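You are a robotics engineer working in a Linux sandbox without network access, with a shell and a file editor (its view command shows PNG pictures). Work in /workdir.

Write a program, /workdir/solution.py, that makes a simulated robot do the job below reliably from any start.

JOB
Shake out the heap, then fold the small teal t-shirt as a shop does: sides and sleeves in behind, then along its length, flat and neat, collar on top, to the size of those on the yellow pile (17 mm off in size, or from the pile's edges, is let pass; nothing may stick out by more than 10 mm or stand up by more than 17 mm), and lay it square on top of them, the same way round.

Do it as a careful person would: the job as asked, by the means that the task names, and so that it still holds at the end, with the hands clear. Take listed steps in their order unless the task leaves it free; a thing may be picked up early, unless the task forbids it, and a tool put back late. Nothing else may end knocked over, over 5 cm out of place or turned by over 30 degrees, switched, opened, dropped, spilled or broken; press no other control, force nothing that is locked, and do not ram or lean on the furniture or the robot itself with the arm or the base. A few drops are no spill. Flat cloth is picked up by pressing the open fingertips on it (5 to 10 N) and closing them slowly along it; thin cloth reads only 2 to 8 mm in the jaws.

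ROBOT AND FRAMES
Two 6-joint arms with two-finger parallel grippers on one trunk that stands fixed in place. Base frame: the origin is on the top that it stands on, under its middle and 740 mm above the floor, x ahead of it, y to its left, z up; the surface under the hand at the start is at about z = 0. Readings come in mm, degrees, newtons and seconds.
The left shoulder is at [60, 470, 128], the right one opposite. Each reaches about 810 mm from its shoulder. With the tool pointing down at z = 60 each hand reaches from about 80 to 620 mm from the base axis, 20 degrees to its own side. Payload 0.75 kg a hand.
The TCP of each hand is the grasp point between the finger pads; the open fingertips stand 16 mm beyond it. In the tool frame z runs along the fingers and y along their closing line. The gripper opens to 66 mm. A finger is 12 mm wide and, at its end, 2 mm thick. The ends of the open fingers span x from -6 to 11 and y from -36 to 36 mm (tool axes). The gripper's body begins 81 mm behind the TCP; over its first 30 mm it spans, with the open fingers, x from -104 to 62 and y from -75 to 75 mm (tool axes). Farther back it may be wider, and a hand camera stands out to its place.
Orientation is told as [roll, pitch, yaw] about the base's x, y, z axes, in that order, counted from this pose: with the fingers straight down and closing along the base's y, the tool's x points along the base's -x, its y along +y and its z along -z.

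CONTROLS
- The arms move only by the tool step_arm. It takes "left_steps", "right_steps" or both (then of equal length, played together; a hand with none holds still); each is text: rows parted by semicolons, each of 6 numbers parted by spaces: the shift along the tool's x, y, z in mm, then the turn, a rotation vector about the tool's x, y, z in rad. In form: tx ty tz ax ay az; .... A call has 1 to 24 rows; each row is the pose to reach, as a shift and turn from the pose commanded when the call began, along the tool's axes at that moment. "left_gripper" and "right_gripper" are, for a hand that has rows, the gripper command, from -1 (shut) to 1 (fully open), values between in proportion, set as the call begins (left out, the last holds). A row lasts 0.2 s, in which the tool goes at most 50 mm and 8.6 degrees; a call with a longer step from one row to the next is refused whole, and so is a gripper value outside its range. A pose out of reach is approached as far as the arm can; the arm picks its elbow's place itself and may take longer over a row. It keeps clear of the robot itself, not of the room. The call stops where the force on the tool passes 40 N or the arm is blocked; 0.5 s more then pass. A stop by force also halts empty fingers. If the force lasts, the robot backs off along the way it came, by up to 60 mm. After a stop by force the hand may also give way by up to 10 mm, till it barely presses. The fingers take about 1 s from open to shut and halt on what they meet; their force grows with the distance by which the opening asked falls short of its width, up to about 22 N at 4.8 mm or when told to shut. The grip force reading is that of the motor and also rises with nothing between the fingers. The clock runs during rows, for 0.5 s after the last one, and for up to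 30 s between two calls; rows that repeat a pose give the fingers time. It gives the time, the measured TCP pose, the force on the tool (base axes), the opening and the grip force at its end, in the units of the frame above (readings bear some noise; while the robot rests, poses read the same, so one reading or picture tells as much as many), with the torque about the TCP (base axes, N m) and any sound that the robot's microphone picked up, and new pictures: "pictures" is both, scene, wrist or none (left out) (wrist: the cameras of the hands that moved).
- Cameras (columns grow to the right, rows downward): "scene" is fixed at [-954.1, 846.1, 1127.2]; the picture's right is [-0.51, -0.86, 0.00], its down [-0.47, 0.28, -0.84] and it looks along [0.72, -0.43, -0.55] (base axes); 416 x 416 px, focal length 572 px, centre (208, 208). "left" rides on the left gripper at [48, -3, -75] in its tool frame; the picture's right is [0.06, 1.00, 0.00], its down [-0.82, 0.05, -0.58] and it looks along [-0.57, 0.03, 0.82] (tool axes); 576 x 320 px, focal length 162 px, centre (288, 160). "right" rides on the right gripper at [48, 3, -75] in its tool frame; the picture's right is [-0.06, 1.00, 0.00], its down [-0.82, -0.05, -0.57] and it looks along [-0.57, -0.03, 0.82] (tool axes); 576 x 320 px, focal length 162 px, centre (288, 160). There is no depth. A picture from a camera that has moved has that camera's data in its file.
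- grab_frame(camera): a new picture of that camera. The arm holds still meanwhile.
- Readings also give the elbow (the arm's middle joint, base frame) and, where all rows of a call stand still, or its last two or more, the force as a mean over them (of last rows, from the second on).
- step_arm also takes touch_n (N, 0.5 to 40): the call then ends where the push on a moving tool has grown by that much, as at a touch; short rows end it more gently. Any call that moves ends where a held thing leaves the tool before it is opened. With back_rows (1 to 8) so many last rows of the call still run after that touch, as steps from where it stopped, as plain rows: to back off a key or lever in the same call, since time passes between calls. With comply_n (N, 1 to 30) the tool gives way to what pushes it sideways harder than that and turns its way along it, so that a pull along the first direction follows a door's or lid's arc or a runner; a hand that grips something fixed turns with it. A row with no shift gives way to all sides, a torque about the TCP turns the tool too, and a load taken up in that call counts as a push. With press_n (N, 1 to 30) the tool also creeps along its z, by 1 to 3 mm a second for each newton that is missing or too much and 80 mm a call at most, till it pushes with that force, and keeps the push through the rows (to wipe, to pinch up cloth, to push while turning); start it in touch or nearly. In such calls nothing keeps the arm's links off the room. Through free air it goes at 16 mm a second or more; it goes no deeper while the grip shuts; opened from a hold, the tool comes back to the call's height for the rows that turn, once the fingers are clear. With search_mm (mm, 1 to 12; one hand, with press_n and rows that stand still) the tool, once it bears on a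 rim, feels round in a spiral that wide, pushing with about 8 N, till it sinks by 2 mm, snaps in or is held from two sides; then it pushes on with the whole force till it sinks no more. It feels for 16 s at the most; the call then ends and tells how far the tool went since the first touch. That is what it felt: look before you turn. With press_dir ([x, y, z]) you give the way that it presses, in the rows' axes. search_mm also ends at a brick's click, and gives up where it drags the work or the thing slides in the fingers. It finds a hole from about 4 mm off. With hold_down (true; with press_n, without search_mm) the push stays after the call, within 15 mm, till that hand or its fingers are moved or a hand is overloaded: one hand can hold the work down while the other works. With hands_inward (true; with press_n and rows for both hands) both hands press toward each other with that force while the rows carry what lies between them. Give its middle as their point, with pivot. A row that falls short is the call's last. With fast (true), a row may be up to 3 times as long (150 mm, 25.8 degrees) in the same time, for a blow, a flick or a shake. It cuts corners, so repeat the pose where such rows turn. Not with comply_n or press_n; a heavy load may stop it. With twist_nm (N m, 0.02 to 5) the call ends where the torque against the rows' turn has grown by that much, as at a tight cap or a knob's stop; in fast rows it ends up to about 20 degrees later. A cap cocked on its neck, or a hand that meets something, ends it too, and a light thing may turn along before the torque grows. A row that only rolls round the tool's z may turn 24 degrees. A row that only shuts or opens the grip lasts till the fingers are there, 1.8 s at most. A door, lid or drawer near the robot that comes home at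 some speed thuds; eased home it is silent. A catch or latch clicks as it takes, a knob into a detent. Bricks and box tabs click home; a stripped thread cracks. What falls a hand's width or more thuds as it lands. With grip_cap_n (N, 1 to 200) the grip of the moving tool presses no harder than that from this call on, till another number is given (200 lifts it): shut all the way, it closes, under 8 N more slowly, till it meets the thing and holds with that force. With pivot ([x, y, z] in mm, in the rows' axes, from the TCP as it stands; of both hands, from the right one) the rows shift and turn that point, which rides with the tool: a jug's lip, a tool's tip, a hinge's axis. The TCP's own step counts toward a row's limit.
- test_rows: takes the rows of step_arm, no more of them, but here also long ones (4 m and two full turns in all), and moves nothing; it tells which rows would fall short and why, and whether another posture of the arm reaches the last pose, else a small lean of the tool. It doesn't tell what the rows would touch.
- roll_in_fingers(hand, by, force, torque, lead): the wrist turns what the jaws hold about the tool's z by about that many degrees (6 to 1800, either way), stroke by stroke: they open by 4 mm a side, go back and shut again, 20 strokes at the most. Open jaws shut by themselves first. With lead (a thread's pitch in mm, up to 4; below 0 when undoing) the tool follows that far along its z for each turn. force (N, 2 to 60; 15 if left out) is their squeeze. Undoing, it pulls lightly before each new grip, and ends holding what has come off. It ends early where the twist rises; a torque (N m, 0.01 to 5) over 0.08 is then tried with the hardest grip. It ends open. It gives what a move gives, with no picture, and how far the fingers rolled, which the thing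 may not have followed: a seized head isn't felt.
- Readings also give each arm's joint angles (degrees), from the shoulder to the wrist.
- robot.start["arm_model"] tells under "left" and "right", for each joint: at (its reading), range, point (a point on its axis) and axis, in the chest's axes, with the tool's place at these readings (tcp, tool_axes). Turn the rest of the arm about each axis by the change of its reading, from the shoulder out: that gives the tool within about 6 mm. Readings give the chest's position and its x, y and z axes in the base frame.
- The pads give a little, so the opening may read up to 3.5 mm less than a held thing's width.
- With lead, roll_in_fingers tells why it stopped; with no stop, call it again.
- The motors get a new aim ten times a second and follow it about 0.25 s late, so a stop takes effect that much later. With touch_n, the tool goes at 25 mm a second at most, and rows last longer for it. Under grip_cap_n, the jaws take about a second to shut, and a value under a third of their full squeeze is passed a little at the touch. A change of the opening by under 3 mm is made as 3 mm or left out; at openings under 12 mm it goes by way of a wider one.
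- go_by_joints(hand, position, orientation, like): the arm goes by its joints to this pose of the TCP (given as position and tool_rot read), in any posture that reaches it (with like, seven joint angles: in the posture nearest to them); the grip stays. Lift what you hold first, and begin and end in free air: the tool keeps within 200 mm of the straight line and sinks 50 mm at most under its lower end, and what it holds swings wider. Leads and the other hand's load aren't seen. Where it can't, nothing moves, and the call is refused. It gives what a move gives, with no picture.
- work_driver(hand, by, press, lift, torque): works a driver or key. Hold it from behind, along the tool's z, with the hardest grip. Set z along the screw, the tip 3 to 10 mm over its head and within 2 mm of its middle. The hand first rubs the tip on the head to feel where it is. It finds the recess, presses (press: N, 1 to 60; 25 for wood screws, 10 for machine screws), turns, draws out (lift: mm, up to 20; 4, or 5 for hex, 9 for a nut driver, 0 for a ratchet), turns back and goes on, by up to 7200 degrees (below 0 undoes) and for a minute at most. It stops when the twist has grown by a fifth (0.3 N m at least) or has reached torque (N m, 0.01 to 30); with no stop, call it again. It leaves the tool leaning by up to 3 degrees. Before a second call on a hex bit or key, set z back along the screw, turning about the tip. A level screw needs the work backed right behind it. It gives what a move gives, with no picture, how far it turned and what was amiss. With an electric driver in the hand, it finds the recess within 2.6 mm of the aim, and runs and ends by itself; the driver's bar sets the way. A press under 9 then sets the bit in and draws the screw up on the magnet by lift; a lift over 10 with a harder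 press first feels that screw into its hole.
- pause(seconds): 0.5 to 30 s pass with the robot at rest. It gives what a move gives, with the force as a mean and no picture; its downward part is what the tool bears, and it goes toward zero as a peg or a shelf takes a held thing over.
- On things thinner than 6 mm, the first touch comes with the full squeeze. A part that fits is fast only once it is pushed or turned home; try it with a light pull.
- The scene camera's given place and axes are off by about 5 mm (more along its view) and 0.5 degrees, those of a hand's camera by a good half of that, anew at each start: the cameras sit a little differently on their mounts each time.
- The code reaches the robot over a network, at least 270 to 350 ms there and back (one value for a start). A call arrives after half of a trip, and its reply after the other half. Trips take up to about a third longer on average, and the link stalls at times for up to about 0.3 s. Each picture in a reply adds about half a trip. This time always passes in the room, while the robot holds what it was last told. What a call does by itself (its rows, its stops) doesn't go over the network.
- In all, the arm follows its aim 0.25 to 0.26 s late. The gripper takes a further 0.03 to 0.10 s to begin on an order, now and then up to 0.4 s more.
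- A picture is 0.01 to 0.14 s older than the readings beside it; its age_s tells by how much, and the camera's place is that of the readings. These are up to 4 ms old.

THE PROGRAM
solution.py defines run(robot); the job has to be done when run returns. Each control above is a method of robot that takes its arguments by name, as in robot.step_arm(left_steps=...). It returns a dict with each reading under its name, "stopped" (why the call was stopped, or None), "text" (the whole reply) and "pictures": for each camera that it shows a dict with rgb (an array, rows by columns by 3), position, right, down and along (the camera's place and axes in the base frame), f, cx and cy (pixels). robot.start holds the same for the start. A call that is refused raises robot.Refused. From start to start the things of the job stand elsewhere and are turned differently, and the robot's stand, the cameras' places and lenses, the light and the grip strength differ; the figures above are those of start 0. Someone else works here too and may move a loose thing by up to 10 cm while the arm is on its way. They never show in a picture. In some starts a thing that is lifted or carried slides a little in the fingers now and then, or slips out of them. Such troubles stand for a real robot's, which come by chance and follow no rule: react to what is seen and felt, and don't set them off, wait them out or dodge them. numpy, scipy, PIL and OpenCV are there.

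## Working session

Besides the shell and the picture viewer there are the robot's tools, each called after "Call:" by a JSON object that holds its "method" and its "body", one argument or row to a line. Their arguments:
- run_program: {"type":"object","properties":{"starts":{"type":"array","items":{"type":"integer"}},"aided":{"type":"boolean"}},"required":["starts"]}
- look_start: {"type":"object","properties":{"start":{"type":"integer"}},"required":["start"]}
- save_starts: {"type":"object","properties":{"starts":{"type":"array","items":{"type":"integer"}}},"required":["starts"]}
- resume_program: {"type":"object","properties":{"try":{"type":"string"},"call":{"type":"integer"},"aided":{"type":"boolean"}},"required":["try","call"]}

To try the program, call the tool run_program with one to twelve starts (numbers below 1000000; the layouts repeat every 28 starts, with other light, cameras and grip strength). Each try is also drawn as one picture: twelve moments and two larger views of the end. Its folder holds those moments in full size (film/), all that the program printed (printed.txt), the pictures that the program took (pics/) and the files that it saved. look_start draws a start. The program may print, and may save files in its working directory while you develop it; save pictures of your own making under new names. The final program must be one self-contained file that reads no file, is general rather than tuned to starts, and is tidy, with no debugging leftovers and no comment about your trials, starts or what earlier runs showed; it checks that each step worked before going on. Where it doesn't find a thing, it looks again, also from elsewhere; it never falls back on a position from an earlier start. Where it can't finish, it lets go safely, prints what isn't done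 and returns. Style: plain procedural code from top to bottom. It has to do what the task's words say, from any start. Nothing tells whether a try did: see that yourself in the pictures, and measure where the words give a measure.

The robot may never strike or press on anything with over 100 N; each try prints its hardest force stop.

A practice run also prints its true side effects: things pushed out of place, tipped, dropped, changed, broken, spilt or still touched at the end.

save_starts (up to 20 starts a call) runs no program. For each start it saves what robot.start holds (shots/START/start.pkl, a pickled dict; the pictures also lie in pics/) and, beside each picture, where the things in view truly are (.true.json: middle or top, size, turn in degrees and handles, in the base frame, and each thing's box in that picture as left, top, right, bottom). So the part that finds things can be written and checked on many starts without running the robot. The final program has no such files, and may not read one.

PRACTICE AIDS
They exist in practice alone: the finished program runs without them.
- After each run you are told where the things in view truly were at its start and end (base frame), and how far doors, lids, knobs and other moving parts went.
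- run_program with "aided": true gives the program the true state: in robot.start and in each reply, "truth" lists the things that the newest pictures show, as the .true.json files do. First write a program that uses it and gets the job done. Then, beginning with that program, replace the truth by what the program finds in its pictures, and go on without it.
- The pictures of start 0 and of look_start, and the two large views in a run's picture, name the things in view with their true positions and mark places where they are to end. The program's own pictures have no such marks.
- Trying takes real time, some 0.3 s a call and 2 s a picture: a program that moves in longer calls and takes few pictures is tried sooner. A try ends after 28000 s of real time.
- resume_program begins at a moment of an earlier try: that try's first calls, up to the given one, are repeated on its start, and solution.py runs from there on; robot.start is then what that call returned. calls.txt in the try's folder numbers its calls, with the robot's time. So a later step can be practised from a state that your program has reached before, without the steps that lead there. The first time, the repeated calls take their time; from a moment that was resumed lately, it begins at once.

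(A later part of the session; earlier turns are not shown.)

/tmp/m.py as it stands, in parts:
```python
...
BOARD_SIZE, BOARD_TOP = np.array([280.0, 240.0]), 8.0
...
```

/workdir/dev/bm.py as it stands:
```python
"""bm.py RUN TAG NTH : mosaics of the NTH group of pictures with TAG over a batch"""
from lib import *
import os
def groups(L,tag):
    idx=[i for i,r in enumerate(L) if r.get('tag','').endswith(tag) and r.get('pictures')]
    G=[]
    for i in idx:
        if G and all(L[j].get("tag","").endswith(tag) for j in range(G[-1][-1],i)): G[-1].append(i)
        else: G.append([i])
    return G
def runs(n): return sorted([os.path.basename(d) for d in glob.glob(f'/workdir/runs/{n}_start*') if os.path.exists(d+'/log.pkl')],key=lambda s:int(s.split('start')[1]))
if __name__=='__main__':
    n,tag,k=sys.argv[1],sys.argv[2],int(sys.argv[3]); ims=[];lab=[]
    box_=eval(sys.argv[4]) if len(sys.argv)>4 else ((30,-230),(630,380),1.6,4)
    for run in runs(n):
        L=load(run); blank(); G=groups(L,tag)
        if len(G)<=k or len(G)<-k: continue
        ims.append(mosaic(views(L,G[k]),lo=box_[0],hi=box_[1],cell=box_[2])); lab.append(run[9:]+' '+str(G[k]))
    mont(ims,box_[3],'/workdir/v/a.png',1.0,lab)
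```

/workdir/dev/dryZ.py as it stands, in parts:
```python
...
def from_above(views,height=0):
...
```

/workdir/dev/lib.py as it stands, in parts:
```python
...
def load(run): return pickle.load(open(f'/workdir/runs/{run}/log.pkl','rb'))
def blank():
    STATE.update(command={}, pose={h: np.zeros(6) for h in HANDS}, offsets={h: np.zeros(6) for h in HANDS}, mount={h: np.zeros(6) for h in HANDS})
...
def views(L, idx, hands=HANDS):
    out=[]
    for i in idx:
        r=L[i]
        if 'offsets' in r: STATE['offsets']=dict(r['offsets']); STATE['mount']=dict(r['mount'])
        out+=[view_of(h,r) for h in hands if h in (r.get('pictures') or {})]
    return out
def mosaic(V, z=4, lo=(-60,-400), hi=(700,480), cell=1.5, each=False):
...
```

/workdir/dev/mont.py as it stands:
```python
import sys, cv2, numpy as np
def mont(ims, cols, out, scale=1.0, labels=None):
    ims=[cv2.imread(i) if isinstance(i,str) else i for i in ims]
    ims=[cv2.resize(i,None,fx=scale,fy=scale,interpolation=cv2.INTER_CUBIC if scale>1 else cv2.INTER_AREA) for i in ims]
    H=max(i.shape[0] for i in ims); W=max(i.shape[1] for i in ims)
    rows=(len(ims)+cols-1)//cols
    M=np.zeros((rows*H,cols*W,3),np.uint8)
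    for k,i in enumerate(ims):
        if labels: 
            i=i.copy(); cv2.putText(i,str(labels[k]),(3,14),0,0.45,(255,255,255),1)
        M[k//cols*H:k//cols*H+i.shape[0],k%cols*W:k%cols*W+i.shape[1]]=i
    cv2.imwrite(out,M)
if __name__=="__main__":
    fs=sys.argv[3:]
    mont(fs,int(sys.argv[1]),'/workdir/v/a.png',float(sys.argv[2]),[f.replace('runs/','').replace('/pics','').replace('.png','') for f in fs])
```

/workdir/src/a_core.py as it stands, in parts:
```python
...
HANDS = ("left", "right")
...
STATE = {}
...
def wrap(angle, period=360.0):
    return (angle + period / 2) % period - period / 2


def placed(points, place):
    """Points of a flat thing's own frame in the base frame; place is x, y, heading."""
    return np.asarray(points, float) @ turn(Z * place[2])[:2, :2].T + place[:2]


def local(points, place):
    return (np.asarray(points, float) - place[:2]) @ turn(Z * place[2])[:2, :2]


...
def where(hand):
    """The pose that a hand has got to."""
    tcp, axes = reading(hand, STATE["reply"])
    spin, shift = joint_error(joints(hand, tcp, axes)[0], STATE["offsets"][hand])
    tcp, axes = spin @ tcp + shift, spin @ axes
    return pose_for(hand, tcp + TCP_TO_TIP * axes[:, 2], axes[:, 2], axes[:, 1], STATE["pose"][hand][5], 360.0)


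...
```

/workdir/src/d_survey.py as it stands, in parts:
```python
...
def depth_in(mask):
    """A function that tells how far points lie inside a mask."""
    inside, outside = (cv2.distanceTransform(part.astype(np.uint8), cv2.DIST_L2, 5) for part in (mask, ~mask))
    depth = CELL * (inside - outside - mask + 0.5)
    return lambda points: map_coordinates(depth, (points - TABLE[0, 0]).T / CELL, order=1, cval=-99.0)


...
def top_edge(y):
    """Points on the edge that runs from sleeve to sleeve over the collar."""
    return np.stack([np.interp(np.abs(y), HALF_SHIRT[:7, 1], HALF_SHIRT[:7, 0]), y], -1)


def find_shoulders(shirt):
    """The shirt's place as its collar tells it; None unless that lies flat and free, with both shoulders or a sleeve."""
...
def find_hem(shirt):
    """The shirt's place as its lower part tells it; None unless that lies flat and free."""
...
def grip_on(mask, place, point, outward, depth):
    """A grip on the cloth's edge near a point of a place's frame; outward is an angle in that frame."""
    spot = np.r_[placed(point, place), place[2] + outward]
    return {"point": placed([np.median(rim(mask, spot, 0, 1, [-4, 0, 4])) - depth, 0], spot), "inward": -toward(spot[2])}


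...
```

View /workdir/v/b.png

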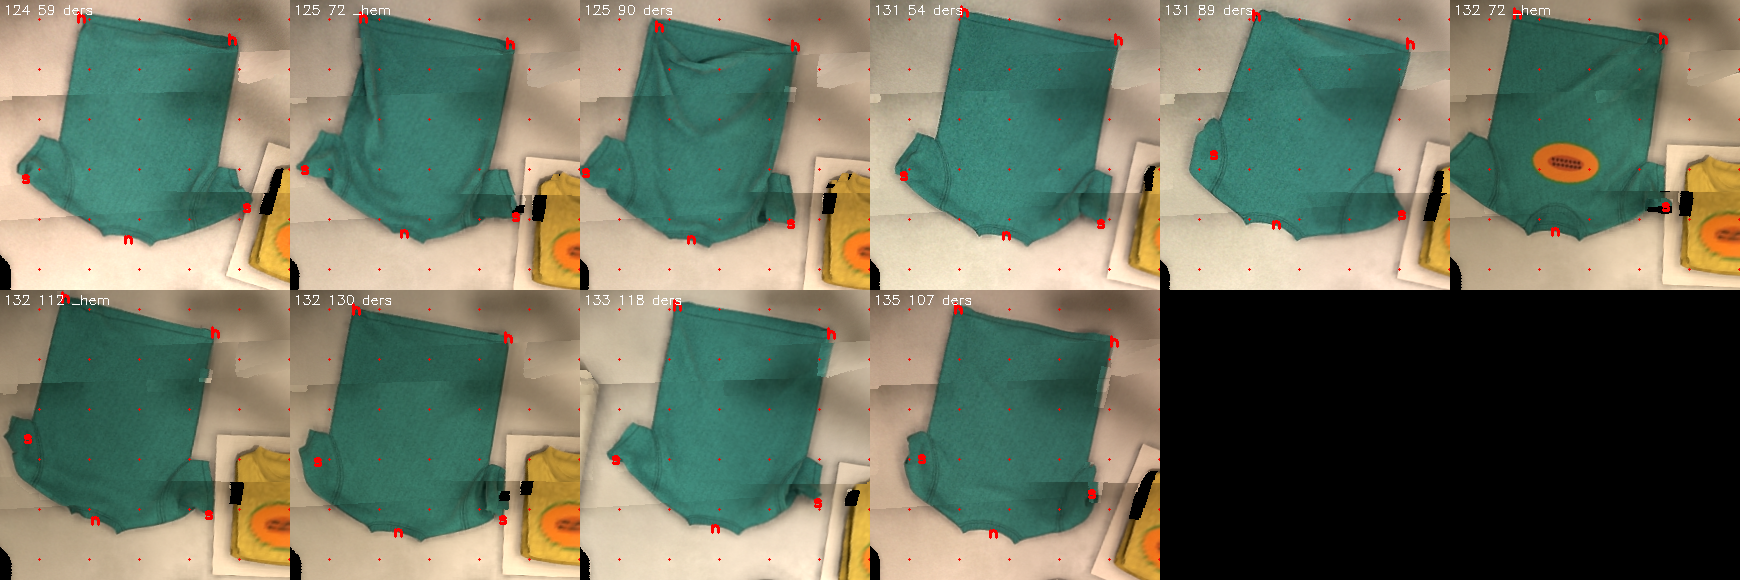

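View /workdir/v/a.png

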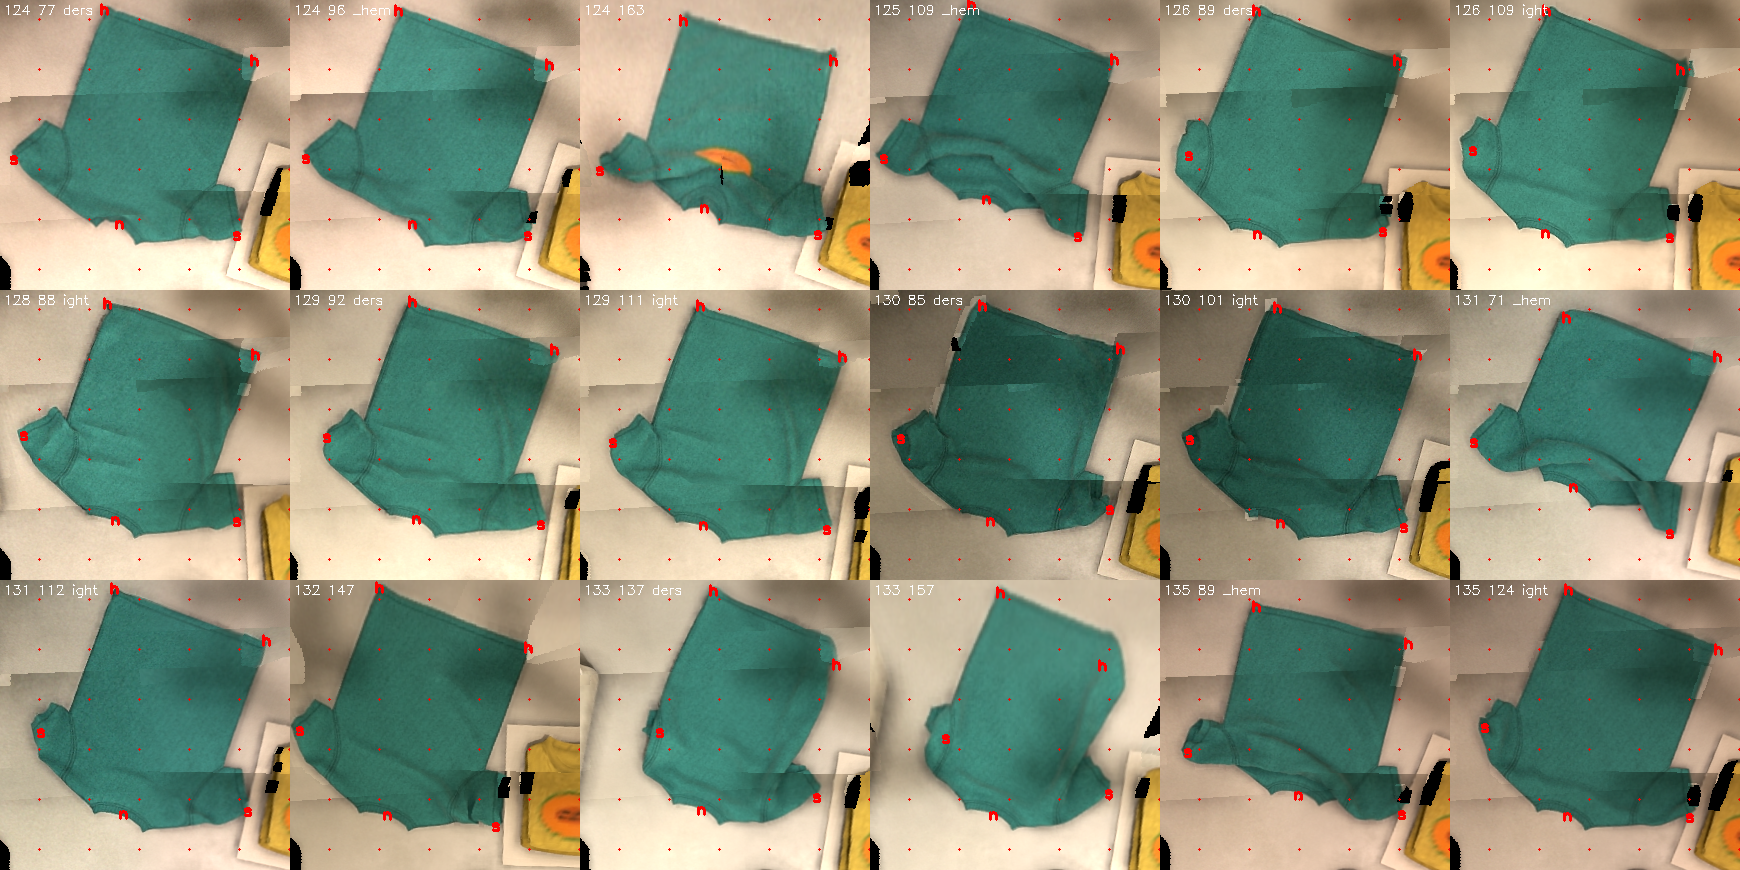

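```bash
cd /workdir; ls shots | head -40 | tr '\n' ' '; ls shots/0 shots/0/pics; python - <<'E'
import json,glob,numpy as np
rows=[]
for s in range(28):
    fs=glob.glob(f'shots/{s}/**/*scene*.true.json',recursive=True)
    if not fs: print('none',s); continue
    T=json.load(open(fs[0]))
    if s==0: print(T)
    T=T if isinstance(T,list) else T.get('things',T)
    b=[t for t in T if 'board' in t['name']]; k=[t for t in T if 'basket' in t['name']]; y=[t for t in T if 'yellow' in t['name']]
    print(s,[(t.get('middle') or t.get('center'),t.get('turn',t.get('yaw'))) for t in b+k])
E
```

```text
0 1 10 11 12 13 14 15 16 17 18 19 2 20 21 22 23 24 25 26 27 28 29 3 4 5 6 7 8 9 shots/0:
pics
start.pkl

shots/0/pics:
000_left.json
000_left.png
000_left.true.json
000_right.json
000_right.png
000_right.true.json
000_scene.json
000_scene.png
000_scene.true.json
{'time_s': 0.0, 'things': [{'name': 'small teal t-shirt', 'centre': [190.0, 198.0, 37.0], 'corners': [[98.0, 127.0, 14.0], [295.0, 186.0, 9.0], [292.0, 262.0, 10.0], [110.0, 229.0, 9.0]], 'top_z': 123.0, 'own_corners': [[197.0, 131.0, 1.0], [188.0, 189.0, 2.0], [297.0, 232.0, 1.0], [116.0, 143.0, 1.0]], 'lies_open': 0.18, 'neck': [213.0, 241.0, 7.0], 'box': [169, 241, 241, 295]}, {'name': 'washing basket', 'centre': [416.0, 529.0, 45.0], 'size': [300.0, 146.0, 90.0], 'yaw': -178.0, 'tilt': 0, 'foot_top_z': [0.0, 90.0], 'box': [31, 218, 113, 306]}, {'name': 'folded yellow t-shirt', 'centre': [185.0, -220.0, 39.0], 'size': [189.0, 229.0, 21.0], 'yaw': -89.0, 'tilt': 0, 'foot_top_z': [29.0, 50.0], 'box': [278, 205, 357, 251]}, {'name': 'folded yellow t-shirt', 'centre': [183.0, -217.0, 18.0], 'size': [189.0, 229.0, 21.0], 'yaw': -92.0, 'tilt': 0, 'foot_top_z': [6.0, 30.0], 'box': [278, 223, 356, 258]}, {'name': 'right ironing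 board', 'centre': [182.0, -217.0, 4.0], 'size': [240.0, 280.0, 8.0], 'yaw': -91.0, 'tilt': 0, 'foot_top_z': [0.0, 8.0], 'box': [261, 204, 372, 271]}]}
0 [(None, -91.0), (None, -178.0)]
1 [(None, -84.0), (None, 177.0)]
2 [(None, -109.0), (None, -174.0)]
3 [(None, -95.0), (None, 177.0)]
4 [(None, -97.0), (None, -173.0)]
5 [(None, -100.0), (None, 180.0)]
6 [(None, -110.0), (None, -165.0)]
7 [(None, -85.0), (None, 179.0)]
8 [(None, -110.0), (None, 179.0)]
9 [(None, -100.0)]
10 [(None, -96.0), (None, -166.0)]
11 [(None, -104.0), (None, 158.0)]
12 [(None, -107.0), (None, 170.0)]
13 [(None, -95.0), (None, -179.0)]
14 [(None, -92.0), (None, 173.0)]
15 [(None, -178.0)]
16 [(None, -87.0), (None, -170.0)]
17 [(None, -99.0), (None, 171.0)]
18 [(None, -106.0), (None, 166.0)]
19 [(None, -102.0), (None, 163.0)]
20 [(None, -90.0), (None, -171.0)]
21 [(None, -99.0), (None, 169.0)]
22 [(None, -105.0), (None, 175.0)]
23 [(None, -112.0), (None, 174.0)]
24 [(None, -177.0)]
25 [(None, -87.0), (None, -162.0)]
26 [(None, -83.0), (None, 176.0)]
27 [(None, -83.0), (None, -179.0)]
```

```bash
cd /workdir/dev; cat lib.py | head -80; python nips.py 025 | grep -i "hem\|fold_r\|fold_l\|shoul" | cut -c1-150
```

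```text
import sys, glob, pickle, time, numpy as np, cv2
sys.path.insert(0,'/workdir/dev')
from mont import mont
np.set_printoptions(suppress=True,linewidth=170,precision=1)
for _f in sorted(glob.glob('/workdir/src/[a-y]_*.py')): exec(compile(open(_f).read(),_f,'exec'))
say=lambda *a:None
def load(run): return pickle.load(open(f'/workdir/runs/{run}/log.pkl','rb'))
def blank():
    STATE.update(command={}, pose={h: np.zeros(6) for h in HANDS}, offsets={h: np.zeros(6) for h in HANDS}, mount={h: np.zeros(6) for h in HANDS})
def things(L):
    d={}
    for r in L:
        for t in r.get('truth',[]): d[t['name']+(str(int(t['centre'][2])//28) if 'yellow' in t['name'] else '')]=t
    return d
def bgr(v): return np.ascontiguousarray(v['rgb'][...,::-1])
def views(L, idx, hands=HANDS):
    out=[]
    for i in idx:
        r=L[i]
        if 'offsets' in r: STATE['offsets']=dict(r['offsets']); STATE['mount']=dict(r['mount'])
        out+=[view_of(h,r) for h in hands if h in (r.get('pictures') or {})]
    return out
def mosaic(V, z=4, lo=(-60,-400), hi=(700,480), cell=1.5, each=False):
    P=grid(lo,hi,cell); X3=raised(P,z); acc=0; W=0; outs=[]
    for v in V:
        px=project(v,X3); im=np.stack([sample(v['rgb'][...,k],px) for k in(2,1,0)],-1)
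        d=X3-v['eye']; dist=np.linalg.norm(d,axis=-1)
        w=(sample(~grown(v['dark'],9),px)>.99)*((-d[...,2]/dist)**2/dist*300)**8
        acc=acc+im*w[...,None]; W=W+w; outs.append(im)
    def fin(im):
        im=np.ascontiguousarray(np.clip(im*1.4,0,255).astype(np.uint8)[::-1,::-1])
        for gx in range(0,701,100):
            for gy in range(-400,501,100):
                cv2.circle(im,(int((P[0,-1,1]-gy)/cell),int((P[-1,0,0]-gx)/cell)),1 if gx or gy else 3,(0,0,255),-1)
        return im
    if each: return [fin(o) for o in outs]
    return fin(acc/(W[...,None]+1e-20))
124 46 lay_by_hem l d308 rad+0.6 cant6 x [-1, -3, -2, 1] 0 z [5, 2, 3] o 2.2 2.1
124 46 lay_by_hem r d452 rad+0.4 cant6 x [-1, -4, -4, -2] 1 z [5, 3, 3] o 2.2 2.2
124 63 y_shoulders l d265 rad+0.8 cant6 x [0, -4, -4, 1, 3] 5 z [5, 3, 2] o 2.1 2.1
124 63 y_shoulders r d435 rad+0.2 cant6 x [-1, -4, -4, -4, -2] 7 z [5, 3, 2] o 2.2 2.2
124 81 y_shoulders l d272 rad+1.0 cant6 x [-1, -3, -3, 0, 1, 1] 5 z [3, 3, 3] o 2.2 2.2
124 81 y_shoulders r d453 rad-0.0 cant6 x [-2, -3, -4, -3, -3, -3] 11 z [5, 3, 2] o 2.2 2.2
124 100 lay_by_hem l d647 rad-0.9 cant-10 x [-1, -5, -3, 2, 3, 3] 2 z [10, 9, 7] o 1.3 0.0
124 100 lay_by_hem r d573 rad-0.5 cant5 x [-3, -6, -6, -6, -2, 1] 13 z [5, 3, 3] o 1.8 1.8
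124 147 y_shoulders l d497 rad+1.0 cant6 x [-2, -3, -3, -1, 2, 2, 2] 6 z [5, 3, 3] o 2.2 2.1
124 147 y_shoulders r d541 rad-0.1 cant6 x [0, -5, -4, -3, -3, -3, -3] 17 z [5, 2, 2] o 2.1 1.9
125 58 lay_by_hem l d309 rad+0.7 cant6 x [-3, -5, -4, 2, 3] 4 z [4, 2, 2] o 2.4 2.4
125 58 lay_by_hem r d465 rad+0.4 cant6 x [-4, -3, -2, -2, 0] 8 z [4, 1, 1] o 2.2 2.2
125 76 lay_by_hem l d610 rad-0.9 cant-3 x [-1, -5, -3, 2, 2] 0 z [3, 2, 2] o 2.2 1.9
125 76 lay_by_hem r d638 rad-0.6 cant4 x [-2, -5, -5, -3, -1] 2 z [5, 5, 4] o 1.8 1.8
125 94 y_shoulders l d248 rad+0.9 cant6 x [-3, -4, -4, 0, 1, 1] 3 z [4, 2, 2] o 2.4 2.4
125 94 y_shoulders r d475 rad+0.1 cant6 x [-3, -3, -2, -2, -2, 0] 13 z [5, 1, 0] o 2.9 2.9
125 113 lay_by_hem l d641 rad-0.9 cant-9 x [-1, -3, -3, 0, 1] 0 z [7, 6, 4] o 1.3 0.0
125 113 lay_by_hem r d590 rad-0.5 cant4 x [-2, -7, -6, -5, -1] 6 z [5, 2, 2] o 1.9 1.9
126 75 y_shoulders l d473 rad+0.9 cant6 x [-2, -3, -3, -1, 2] 8 z [6, 6, 6] o 2.0 2.0
126 75 y_shoulders r d575 rad-0.4 cant6 x [0, -4, -3, -3, -2] 0 z [11, 11, 10] o 2.0 2.0
126 93 y_shoulders l d259 rad+1.0 cant6 x [-1, -1, -2, -1, 3, 5, 5] 6 z [5, 5, 5] o 2.0 2.0
126 93 y_shoulders r d485 rad-0.0 cant6 x [-1, -3, -3, -3, -3, -2, -2] 17 z [9, 9, 8] o 2.3 2.3
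126 113 fold_right l d550 rad-1.0 cant3 x [-3, -3, -3, 0] 1 z [12, 12, 10] o 0.4 0.4
126 113 fold_right r d557 rad+0.9 cant5 x [-2, -3, -3, 2] 5 z [6, 6, 7] o 0.0 0.0
126 119 fold_right l d546 rad-1.0 cant3 x [-1, -9, -5, 0, 2] 9 z [30, 30, 7] o 2.0 2.0
126 119 fold_right r d557 rad+0.9 cant3 x [-5, -4, 1, 4, 4] 6 z [12, 6, 7] o 2.3 2.3
126 134 fold_left l d341 rad-0.4 cant5 x [-6, -5, -5, -5, 0] 8 z [5, 5, 5] o 1.6 1.6
126 147 fold_left l d617 rad+0.1 cant5 x [-2, -3, -2, -2] -5 z [10, 9, 11] o 3.5 3.1
126 161 fold_length l d655 rad-0.8 cant-10 x [-1, -5, -2, 4, 4] 3 z [16, 16, 13] o 2.0 2.0
126 161 fold_length r d702 rad-0.2 cant-1 x [-3, -3, -3, -2, 0] 0 z [15, 15, 15] o 1.6 1.6
128 74 y_shoulders l d468 rad+0.9 cant5 x [-3, -2, -2, 0, 0] 3 z [4, 4, 4] o 1.9 1.9
128 74 y_shoulders r d536 rad-0.4 cant6 x [-2, -3, -3, -3, -2] 0 z [6, 5, 4] o 2.2 2.2
128 92 fold_right l d592 rad-1.0 cant-5 x [-3, -3, -2, 4] 4 z [10, 9, 10] o 1.3 0.0
128 92 fold_right r d541 rad+0.9 cant4 x [-5, -1, -2, 2] 4 z [12, 4, 5] o 2.2 2.2
129 78 y_shoulders l d473 rad+0.9 cant6 x [-3, -3, -3, 0, 0] 2 z [4, 2, 2] o 2.0 1.9
129 78 y_shoulders r d555 rad-0.4 cant7 x [0, -6, -6, -4, -1] 2 z [10, 9, 8] o 2.2 2.2
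129 96 y_shoulders l d285 rad+0.9 cant6 x [-4, -4, -4, 0, 2, 2] 4 z [5, 4, 3] o 2.2 2.1
129 96 y_shoulders r d433 rad-0.1 cant6 x [-2, -4, -4, -3, -3, -2] 13 z [9, 9, 7] o 2.2 2.2
129 115 fold_right l d598 rad-1.0 cant-3 x [1, -4, -2, 4] 3 z [6, 6, 6] o 2.3 2.1
129 115 fold_right r d531 rad+0.8 cant5 x [-1, -2, -2, 0] 2 z [6, 5, 5] o 2.2 2.1
129 129 fold_left l d345 rad-0.3 cant5 x [-5, -5, -2, -2] 1 z [5, 3, 3] o 1.9 1.9
129 142 fold_left l d620 rad+0.2 cant5 x [-3, -5, -4, -3, 0] 5 z [5, 5, 6] o 3.0 2.9
129 156 fold_length l d663 rad-0.8 cant-7 x [0, -6, -5, 0, 0] -1 z [12, 11, 9] o 2.3 2.1
129 156 fold_length r d626 rad-0.4 cant4 x [0, -3, -4, -3, -1] 1 z [8, 8, 10] o 2.6 2.5
130 71 y_shoulders l d467 rad+0.9 cant6 x [-4, -4, -4, 1, 3] 6 z [4, 1, 1] o 2.1 1.8
130 71 y_shoulders r d542 rad-0.4 cant6 x [0, -4, -3, -3, -2] 0 z [4, 0, 0] o 2.1 1.8
130 89 y_shoulders l d275 rad+0.9 cant6 x [-4, -2, -3] -2 z [5, 2, 1] o 2.1 2.1
130 89 y_shoulders r d448 rad-0.1 cant6 x [-3, -4, 0] -5 z [4, 0, 0] o 2.1 2.1
130 105 fold_right l d595 rad-1.0 cant-3 x [0, -5, -3, 4] 7 z [11, 11, 6] o 2.1 2.1
130 105 fold_right r d541 rad+0.8 cant5 x [-6, -2, -1, 1] 4 z [12, 1, 1] o 2.1 2.1
130 118 fold_left l d606 rad+0.2 cant6 x [-3, -4, -4, -2, -2, 1] 11 z [2, 2, 2] o 1.8 1.8
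130 133 fold_left l d352 rad-0.3 cant5 x [-1, -4, 0] -5 z [5, 1, 1] o 1.8 1.8
130 145 fold_length l d657 rad-0.8 cant-10 x [0, -4, -3, 0, 0] -2 z [8, 8, 5] o 2.1 2.1
130 145 fold_length r d641 rad-0.5 cant3 x [-5, -6, -6, -5, 0] 5 z [5, 5, 6] o 2.4 2.4
131 40 lay_by_hem l d307 rad+0.6 cant6 x [0, -3, -3, 1, 2] 2 z [6, 3, 3] o 2.2 2.2
131 40 lay_by_hem r d454 rad+0.4 cant6 x [-1, -3, -3, -3, -2] 7 z [5, 3, 2] o 2.4 2.4
131 58 y_shoulders l d269 rad+0.8 cant6 x [0, -3, -3, 0] 2 z [5, 4, 3] o 2.0 2.0
131 58 y_shoulders r d424 rad+0.2 cant6 x [-2, -4, -4, -2] 2 z [3, 3, 2] o 2.2 2.2
131 75 lay_by_hem l d640 rad-0.9 cant-2 x [-7, -5, -3, 2, 2] 1 z [11, 11, 11] o 1.7 1.7
131 75 lay_by_hem r d570 rad-0.5 cant5 x [-4, -5, -4, -2, 0] 5 z [5, 4, 4] o 2.0 2.0
131 93 y_shoulders l d278 rad+0.9 cant6 x [1, -3, -4, 1] 4 z [6, 5, 3] o 0.0 0.0
131 93 y_shoulders r d458 rad-0.0 cant6 x [-4, -4, -1, -1] 0 z [5, 2, 2] o 2.1 2.1
131 99 y_shoulders l d280 rad+0.9 cant5 x [0, -1, 0, 0] 0 z [11, 4, 4] o 2.2 2.2
131 116 fold_right l d607 rad-1.0 cant-3 x [-5, -5, -3, 4] 4 z [13, 13, 13] o 0.0 0.0
131 116 fold_right r d534 rad+0.8 cant5 x [-4, -3, -3, 0] 4 z [5, 3, 3] o 1.8 1.8
131 122 fold_right l d606 rad-1.0 cant-3 x [-4, -6, -2, 4] 4 z [13, 13, 13] o 0.0 0.0
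132 58 lay_by_hem l d330 rad+0.6 cant6 x [-1, -3, -2, -2, 1] 7 z [5, 3, 3] o 2.4 2.2
132 58 lay_by_hem r d443 rad+0.5 cant6 x [-1, -2, -3, -2, 0] 3 z [11, 12, 12] o 3.2 3.2
132 76 lay_by_hem l d600 rad-0.9 cant-1 x [-2, -5, -4, 2, 2] 3 z [6, 6, 6] o 1.6 1.6
132 76 lay_by_hem r d674 rad-0.6 cant-2 x [-4, -10, -8, -4, 3] 5 z [11, 10, 10] o 0.0 0.0
132 83 lay_by_hem r d679 rad-0.6 cant-2 x [-6, -7, -7, -2, 2] 5 z [11, 10, 10] o 2.2 2.0
132 116 lay_by_hem l d610 rad-0.9 cant-1 x [-3, -5, -5, 2, 2] 2 z [8, 7, 8] o 2.4 2.2
132 116 lay_by_hem r d664 rad-0.4 cant4 x [-2, -4, -4, -4, -2] -1 z [9, 8, 9] o 2.4 2.4
132 134 y_shoulders l d226 rad+0.9 cant6 x [-1, -3, -3, 0] 2 z [5, 5, 4] o 2.2 2.2
132 134 y_shoulders r d471 rad+0.1 cant6 x [-2, -3, -2, -2] -3 z [5, 3, 4] o 3.6 3.6
133 104 lay_by_hem l d309 rad+0.6 cant6 x [-2, -2, -2, -1, 0] 3 z [5, 3, 3] o 2.4 2.4
133 104 lay_by_hem r d460 rad+0.4 cant6 x [0, -4, -4, -3, 1] 10 z [6, 5, 5] o 2.4 2.4
133 122 y_shoulders l d303 rad+0.6 cant6 x [0, -3, -3, 1, 1, 1] 3 z [5, 4, 4] o 2.0 2.0
133 122 y_shoulders r d471 rad+0.1 cant6 x [0, -4, -4, -3, -3, 2] 15 z [6, 6, 5] o 2.4 2.4
133 141 y_shoulders l d298 rad+0.9 cant6 x [0, -3, -3, 0, 0, 1, 2] 5 z [4, 4, 4] o 2.4 2.4
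133 141 y_shoulders r d509 rad-0.2 cant6 x [0, -4, -4, -4, -4, -3, 0] 18 z [6, 6, 5] o 2.4 2.4
135 74 y_shoulders l d494 rad+0.9 cant5 x [-5, -3, -1, 1, 1, 1] 2 z [7, 3, 5] o 2.4 2.2
135 74 y_shoulders r d552 rad-0.4 cant7 x [-2, -5, -5, -4, -3, 0] 11 z [6, 3, 3] o 2.2 2.2
135 93 lay_by_hem l d603 rad-0.9 cant-4 x [-2, -6, -4, 4, 4] 4 z [6, 6, 6] o 1.5 1.5
135 93 lay_by_hem r d605 rad-0.6 cant5 x [-3, -7, -6, -5, -2] 4 z [9, 6, 6] o 1.8 1.8
135 111 y_shoulders l d249 rad+0.8 cant6 x [-2, -3, -3, 0] 1 z [5, 3, 2] o 2.0 2.0
135 111 y_shoulders r d458 rad+0.0 cant6 x [-2, -3, -2, -2] -2 z [5, 2, 2] o 2.2 2.2
135 128 fold_right l d585 rad-1.0 cant-4 x [1, -6, -4, 3] 4 z [10, 10, 10] o 2.2 2.0
135 128 fold_right r d537 rad+0.9 cant5 x [1, -4, -4, 2] 6 z [4, 4, 4] o 2.0 2.0
135 142 fold_left l d347 rad-0.4 cant5 x [-5, -6, 0] -3 z [5, 3, 4] o 2.2 2.0
135 154 fold_left l d624 rad+0.2 cant5 x [-5, -4, -3, -2, 0] 1 z [7, 7, 8] o 2.0 2.0
135 169 fold_length l d666 rad-0.8 cant-9 x [2, -7, -4, 0, 1] 0 z [13, 13, 11] o 2.2 2.2
135 169 fold_length r d651 rad-0.5 cant4 x [-1, -5, -5, -2, 0] 3 z [9, 9, 10] o 2.2 1.5
```

```bash
cd /workdir/dev; cat > lay.py <<'E'
from bm import *
import json
def layouts():
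    out=[]
    for s in range(28):
        T={}
        for f in glob.glob(f'../shots/{s}/pics/*.true.json'):
            for t in json.load(open(f))['things']: T[t['name']]=t
        for d in glob.glob('../runs/0[12]*_start*/log.pkl'):
            if ('right ironing board' not in T or 'washing basket' not in T) and int(d.split('start')[1].split('/')[0])%28==s:
                for r in pickle.load(open(d,'rb'))[:14]:
                    for t in r.get('truth') or []: T.setdefault(t['name'],t)
        b,k=T['right ironing board'],T['washing basket']
        out.append([*b['centre'][:2],wrap(b['yaw']+90),*k['centre'][:2],wrap(k['yaw'],180)])
    return np.array(out)
if __name__=='__main__':
    A=layouts(); np.save('layouts.npy',A)
    for s,a in enumerate(A):
        txt=''
        for x,h in((150,-20),(150,-30),(180,-25)):
            ys=np.arange(60,330,2.)
            def outside(P,y): return (np.abs(local(placed(P,np.array([x,y,h])),a[:3]))-BOARD_SIZE/2).max(1).min()
            lo=ys[np.argmax([outside([[151,-236]],y)>8 for y in ys])]
            lo2=ys[np.argmax([outside([[63,-222]],y)>8 for y in ys])]
            hi=ys[np.argmax([local(placed([152,238],np.array([x,y,h])),a[3:])[1]>-73-55 for y in ys])]
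            txt+=' | cuff %3d top %3d  max %3d  room %4d'%(lo,lo2,hi,hi-lo)
        print('%2d'%s,a.astype(int),txt)
E
python lay.py
```

```text
Traceback (most recent call last):
  File "/workdir/dev/lay.py", line 17, in <module>
    A=layouts(); np.save('layouts.npy',A)
  File "/workdir/dev/lay.py", line 13, in layouts
    b,k=T['right ironing board'],T['washing basket']
                                 ~^^^^^^^^^^^^^^^^^^
KeyError: 'washing basket'
```

```bash
cd /workdir/dev; sed -i "s|for d in glob.glob('../runs/0\[12\]\*_start\*/log.pkl'):|for d in glob.glob('../runs/0*_start*/log.pkl'):|; s|b,k=T\['right ironing board'\],T\['washing basket'\]|b,k=T.get('right ironing board') or T['folded yellow t-shirt'],T.get('washing basket',dict(centre=[550,520],yaw=0))|" lay.py; python lay.py
```

```text
 0 [ 182 -217   -1  416  529    2]  | cuff 184 top 144  max 228  room   44 | cuff 192 top 138  max 272  room   80 | cuff 190 top 140  max 250  room   60
 1 [  96 -220    6  345  474   -3]  | cuff 196 top 144  max 174  room  -22 | cuff 196 top 134  max 214  room   18 | cuff 200 top 142  max 192  room   -8
 2 [  94 -222  -19  337  509    6]  | cuff 148 top 132  max 214  room   66 | cuff 170 top 138  max 258  room   88 | cuff 150 top 126  max 238  room   88
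 3 [ 196 -219   -5  337  538   -3]  | cuff 182 top 146  max 238  room   56 | cuff 194 top 144  max 278  room   84 | cuff 186 top 142  max 256  room   70
 4 [ 178 -231   -7  327  503    7]  | cuff 168 top 134  max 210  room   42 | cuff 180 top 134  max 254  room   74 | cuff 172 top 132  max 234  room   62
 5 [ 167 -219  -10  344  456    0]  | cuff 178 top 148  max 158  room  -20 | cuff 192 top 148  max 198  room    6 | cuff 180 top 144  max 178  room   -2
 6 [ 172 -220  -20  405  506   15]  | cuff 176 top 162  max 194  room   18 | cuff 200 top 170  max 244  room   44 | cuff 178 top 156  max 226  room   48
 7 [ 147 -228    5  349  539   -1]  | cuff 180 top 130  max 240  room   60 | cuff 182 top 120  max 280  room   98 | cuff 186 top 128  max 260  room   74
 8 [ 150 -247  -20  325  495   -1]  | cuff 142 top 126  max 196  room   54 | cuff 166 top 134  max 236  room   70 | cuff 144 top 120  max 214  room   70
 9 [ 126 -246  -10  550  520    0]  | cuff 144 top 114  max 222  room   78 | cuff 158 top 114  max 262  room  104 | cuff 146 top 110  max 242  room   96
10 [ 128 -241   -6  363  459   14]  | cuff 154 top 118  max 160  room    6 | cuff 164 top 116  max 208  room   44 | cuff 158 top 114  max 190  room   32
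11 [ 150 -230  -14  340  458  -22]  | cuff 162 top 138  max 136  room  -26 | cuff 180 top 140  max 166  room  -14 | cuff 164 top 132  max 138  room  -26
12 [ 187 -225  -17  328  516  -10]  | cuff 176 top 156  max 208  room   32 | cuff 198 top 162  max 244  room   46 | cuff 178 top 152  max 220  room   42
13 [ 181 -199   -5  380  491    1]  | cuff 202 top 164  max 192  room  -10 | cuff 212 top 162  max 234  room   22 | cuff 206 top 162  max 214  room    8
14 [ 159 -189   -2  360  511   -7]  | cuff 212 top 172  max 210  room   -2 | cuff 220 top 166  max 248  room   28 | cuff 216 top 168  max 224  room    8
15 [  78 -212   -4  322  439    2]  | cuff 182 top 144  max 142  room  -40 | cuff 192 top 140  max 184  room   -8 | cuff 186 top 140  max 164  room  -22
16 [ 112 -233    3  331  469   10]  | cuff 174 top 128  max 176  room    2 | cuff 178 top 118  max 222  room   44 | cuff 180 top 126  max 204  room   24
17 [ 135 -251   -9  362  511   -9]  | cuff 140 top 110  max 208  room   68 | cuff 156 top 110  max 246  room   90 | cuff 144 top 106  max 222  room   78
18 [ 172 -228  -16  416  521  -14]  | cuff 168 top 148  max 228  room   60 | cuff 188 top 152  max 264  room   76 | cuff 170 top 142  max 238  room   68
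19 [ 199 -242  -12  403  508  -17]  | cuff 160 top 134  max 212  room   52 | cuff 178 top 136  max 246  room   68 | cuff 164 top 130  max 218  room   54
20 [ 192 -173    0  362  499    9]  | cuff 230 top 186  max 200  room  -30 | cuff 236 top 180  max 246  room   10 | cuff 234 top 184  max 228  room   -6
21 [ 136 -236   -9  325  437  -11]  | cuff 156 top 126  max 126  room  -30 | cuff 170 top 126  max 162  room   -8 | cuff 160 top 122  max 138  room  -22
22 [ 156 -219  -15  398  514   -5]  | cuff 174 top 150  max 216  room   42 | cuff 192 top 156  max 256  room   64 | cuff 176 top 146  max 234  room   58
23 [ 151 -226  -22  385  542   -6]  | cuff 162 top 150  max 244  room   82 | cuff 188 top 160  max 282  room   94 | cuff 164 top 144  max 260  room   96
24 [  83 -219   16  321  522    3]  | cuff 146 top 160  max 226  room   80 | cuff 218 top 142  max 268  room   50 | cuff 128 top 160  max 248  room  120
25 [ 175 -222    3  390  495   18]  | cuff 182 top 136  max 184  room    2 | cuff 186 top 126  max 234  room   48 | cuff 188 top 134  max 220  room   32
26 [ 164 -221    7  351  492   -4]  | cuff 188 top 136  max 192  room    4 | cuff 188 top 124  max 232  room   44 | cuff 194 top 134  max 208  room   14
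27 [ 148 -209    7  355  542    1]  | cuff 202 top 150  max 244  room   42 | cuff 202 top 138  max 286  room   84 | cuff 208 top 148  max 264  room   56
```

```bash
cd /workdir/dev; cat > sh.py <<'E'
"""shoulder holds: where they were on the shirt, and why D states were turned down"""
from bm import *
import lib
def pb(run):
    for line in open(f"/workdir/runs/{run}/trace.txt"):
        if line.startswith("pile [") and "basket" in line:
            STATE["pile"], STATE["basket"] = (np.array(eval(part)) for part in line[5:].split(" basket "))
if __name__=='__main__':
  for run in runs(sys.argv[1]):
    L=load(run); blank(); pb(run)
    for g in groups(L,'spread>survey')[1:]:
        if len(g)<3: continue
        fits=[]; lib.say=lambda *a: fits.append(a)
        s=from_above(views(L,g)); c=find_shoulders(s['shirt'])
        nxt=L[g[-1]+1]['tag'] if g[-1]+1<len(L) else ''
        txt='%s %3d after %-8s rms %s'%(run[9:],g[0],[t for t in L[g[0]-1]['tag'].split('>') if t in('open_out','lay_by_hem','lay_by_shoulders','put_down')][0][-8:],[round(f[2],1) for f in fits])
        if c is not None:
            d=depth_in(s['shirt'])
            txt+=' astray '+' '.join('%d:%d/%d'%(y,*[local(grip_on(s['shirt'],c,top_edge(np.array(y*k,float)),180,0)['point'],c)[0]-top_edge(np.array(y*1.))[0] for k in(1,-1)]) for y in(175,160,145,130,110))
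        if 'shoulders' in nxt:
            j=next(j for j in range(g[-1]+1,len(L)) if L[j]['args'].get('left_gripper')==-1)
            STATE['reply']=L[j]; txt+=' held '+str([local(where(h)[:2],c).round().astype(int).tolist() for h in HANDS])
        print(txt)
E
python sh.py 025
```

```text
124  42 after open_out rms [np.float32(8.5), np.float32(8.4), np.float32(7.7)]Traceback (most recent call last):
  File "/workdir/dev/sh.py", line 22, in <module>
    STATE['reply']=L[j]; txt+=' held '+str([local(where(h)[:2],c).round().astype(int).tolist() for h in HANDS])
                                            ~~~~~^^^^^^^^^^^^^^^^
  File "/workdir/src/a_core.py", line 58, in local
    return (np.asarray(points, float) - place[:2]) @ turn(Z * place[2])[:2, :2]
                                        ~~~~~^^^^
TypeError: 'NoneType' object is not subscriptable
```

```bash
cd /workdir/dev; sed -i "s/c=find_shoulders(s\['shirt'\])/c,hem=find_shirt(s['shirt'])/; s/\[round(f\[2\],1) for f in fits\]/[round(float(f[2]),1) for f in fits if f[0]=='shoulders']+['H'*(hem is not None)]/" sh.py; python sh.py 025
```

```text
124  42 after open_out rms [8.5, 8.4, 7.7, 'H']
124  59 after y_by_hem rms [4.7, 3.3, 5.1, 'H'] astray 175:6/10 160:1/6 145:1/6 130:2/4 110:2/2 held [[93, 174], [100, -175]]
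124  77 after houlders rms [6.5, 6.2, 4.1, 'H'] astray 175:0/8 160:2/7 145:1/8 130:5/5 110:8/5 held [[87, 175], [102, -173]]
124  96 after houlders rms [7.8, 6.9, 6.9, 'H']
124 113 after put_down rms [8.7, 7.0, 7.5, '']
124 143 after open_out rms [1.7, 2.7, 2.0, ''] astray 175:10/2 160:14/0 145:7/0 130:3/0 110:-1/0 held [[99, 179], [101, -172]]
125  23 after put_down rms [5.8, 9.9, 9.6, '']
125  54 after open_out rms [8.6, 12.9, 8.4, 'H']
125  72 after y_by_hem rms [4.9, 6.8, 9.8, 'H']
125  90 after y_by_hem rms [5.3, 4.5, 5.0, 'H'] astray 175:20/23 160:13/29 145:13/19 130:11/16 110:9/11 held [[106, 175], [119, -176]]
125 109 after houlders rms [8.9, 8.0, 7.9, 'H']
125 125 after put_down rms [5.7, 7.3, 6.5, '']
126  71 after open_out rms [1.8, 5.7, 1.8, ''] astray 175:14/4 160:7/1 145:4/0 130:2/1 110:2/2 held [[104, 177], [85, -177]]
126  89 after houlders rms [1.7, 5.6, 1.6, 'H'] astray 175:4/0 160:1/0 145:2/2 130:2/3 110:3/3 held [[92, 173], [99, -173]]
126 109 after houlders rms [1.3, 6.6, 1.8, 'H'] astray 175:-1/0 160:0/0 145:1/1 130:3/2 110:0/2
127  39 after open_out rms [7.6, 7.0, 8.1, '']
127  70 after open_out rms [6.3, 3.3, 5.2, '']
127 103 after open_out rms [8.7, 8.6, 7.2, '']
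127 135 after open_out rms [5.0, 5.2, 4.9, '']
128  37 after open_out rms [4.8, 6.0, 5.9, '']
128  70 after open_out rms [4.7, 2.1, 4.7, ''] astray 175:0/25 160:-1/22 145:0/18 130:-2/14 110:-2/11 held [[84, 178], [107, -178]]
128  88 after houlders rms [1.9, 2.2, 2.1, 'H'] astray 175:-5/6 160:-4/4 145:-2/3 130:0/1 110:0/0
129  41 after open_out rms [7.9, 6.8, 11.0, '']
129  74 after open_out rms [2.2, 2.2, 4.1, ''] astray 175:0/11 160:0/7 145:0/3 130:-1/1 110:-2/-1 held [[85, 177], [96, -176]]
129  92 after houlders rms [2.7, 2.9, 1.7, 'H'] astray 175:-12/0 160:-10/0 145:-8/1 130:-8/1 110:-7/0 held [[73, 175], [96, -173]]
129 111 after houlders rms [1.7, 2.4, 1.5, 'H'] astray 175:-7/1 160:-6/2 145:-4/2 130:-4/3 110:-2/0
130  36 after open_out rms [3.0, 3.7, 6.4, '']
130  67 after open_out rms [2.6, 3.3, 4.8, ''] astray 175:8/8 160:3/4 145:3/4 130:-3/0 110:-4/0 held [[96, 178], [91, -178]]
130  85 after houlders rms [3.8, 3.9, 4.2, 'H'] astray 175:16/15 160:13/11 145:14/11 130:14/10 110:16/10 held [[95, 173], [92, -173]]
130 101 after houlders rms [2.8, 3.1, 2.1, 'H'] astray 175:-11/2 160:-11/3 145:-9/1 130:-7/1 110:-6/-2
131  36 after open_out rms [8.7, 11.5, 12.0, 'H']
131  54 after y_by_hem rms [4.4, 2.7, 5.5, 'H'] astray 175:-2/17 160:-1/27 145:-1/31 130:0/27 110:2/12 held [[81, 174], [101, -175]]
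131  71 after houlders rms [9.9, 8.8, 8.7, 'H']
131  89 after y_by_hem rms [1.5, 4.7, 1.5, 'H'] astray 175:-2/-1 160:-3/-3 145:-2/-3 130:-4/-1 110:-2/0 held [[83, 175], [79, -173]]
131 112 after houlders rms [1.1, 2.1, 1.4, 'H'] astray 175:0/0 160:0/4 145:0/1 130:0/1 110:-2/-1
132  54 after open_out rms [9.8, 7.4, 12.8, 'H']
132  72 after y_by_hem rms [1.6, 1.4, 2.9, 'H'] astray 175:-1/18 160:0/11 145:-1/8 130:0/6 110:0/4
132 112 after y_by_hem rms [4.0, 6.5, 6.0, 'H']
132 130 after y_by_hem rms [1.9, 2.9, 3.4, 'H'] astray 175:0/6 160:0/0 145:-1/0 130:2/0 110:0/0 held [[83, 175], [85, -176]]
133  37 after open_out rms [4.2, 4.0, 4.7, '']
133  67 after open_out rms [3.4, 5.0, 4.8, '']
133 100 after open_out rms [9.3, 8.5, 7.9, 'H']
133 118 after y_by_hem rms [4.8, 4.3, 5.4, 'H'] astray 175:10/32 160:5/43 145:4/48 130:0/28 110:-1/15 held [[54, 109], [83, -110]]
133 137 after houlders rms [1.7, 5.2, 8.1, ''] astray 175:998/24 160:57/11 145:21/3 130:-3/0 110:0/0 held [[57, 108], [72, -109]]
134  40 after open_out rms [5.2, 3.8, 3.9, '']
134  73 after open_out rms [3.8, 4.9, 4.4, '']
134 103 after open_out rms [4.7, 3.5, 3.4, '']
134 153 after open_out rms [4.4, 2.9, 3.6, '']
135  38 after open_out rms [5.9, 3.7, 3.8, '']
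135  70 after open_out rms [2.2, 3.5, 4.4, ''] astray 175:-2/9 160:-1/7 145:0/3 130:2/3 110:-2/-1 held [[81, 179], [103, -174]]
135  89 after houlders rms [8.0, 11.5, 11.6, 'H']
135 107 after y_by_hem rms [0.9, 7.5, 4.8, 'H'] astray 175:7/9 160:0/2 145:0/-1 130:0/0 110:0/0 held [[76, 161], [75, -160]]
135 124 after houlders rms [1.1, 4.1, 1.5, 'H'] astray 175:0/-5 160:-1/-1 145:-1/-1 130:-1/0 110:-1/-1
```

```bash
cd /workdir/dev; cat > df.py <<'E'
"""best shoulder fit on the states after open_out"""
from sh import *
import lib
ims=[];lab=[]
for n in sys.argv[1:]:
 for run in runs(n):
    L=load(run); blank()
    for g in groups(L,'spread>survey')[1:]:
        if len(g)<3 or 'open_out' not in L[g[0]-1]['tag']: continue
        fits=[]; lib.say=lambda *a: fits.append(a)
        V=views(L,g); s=from_above(V); c=find_shoulders(s['shirt']); f=min(fits,key=lambda f:f[2])
        if find_hem(s['shirt']) is not None or c is not None: continue
        im=mosaic(V,lo=(160,-200),hi=(640,380),cell=1.6)
        for p in placed(top_edge(np.arange(-243,244,6.)),f[1]): cv2.circle(im,(int((380-p[1])/1.6),int((640-p[0])/1.6)),1,(0,0,255),-1)
        ims.append(im); lab.append('%s %d %.1f'%(run[9:],g[0],f[2]))
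mont(ims,5,'/workdir/v/a.png',1.0,lab)
E
python df.py 025
```

```text
(no output)
```

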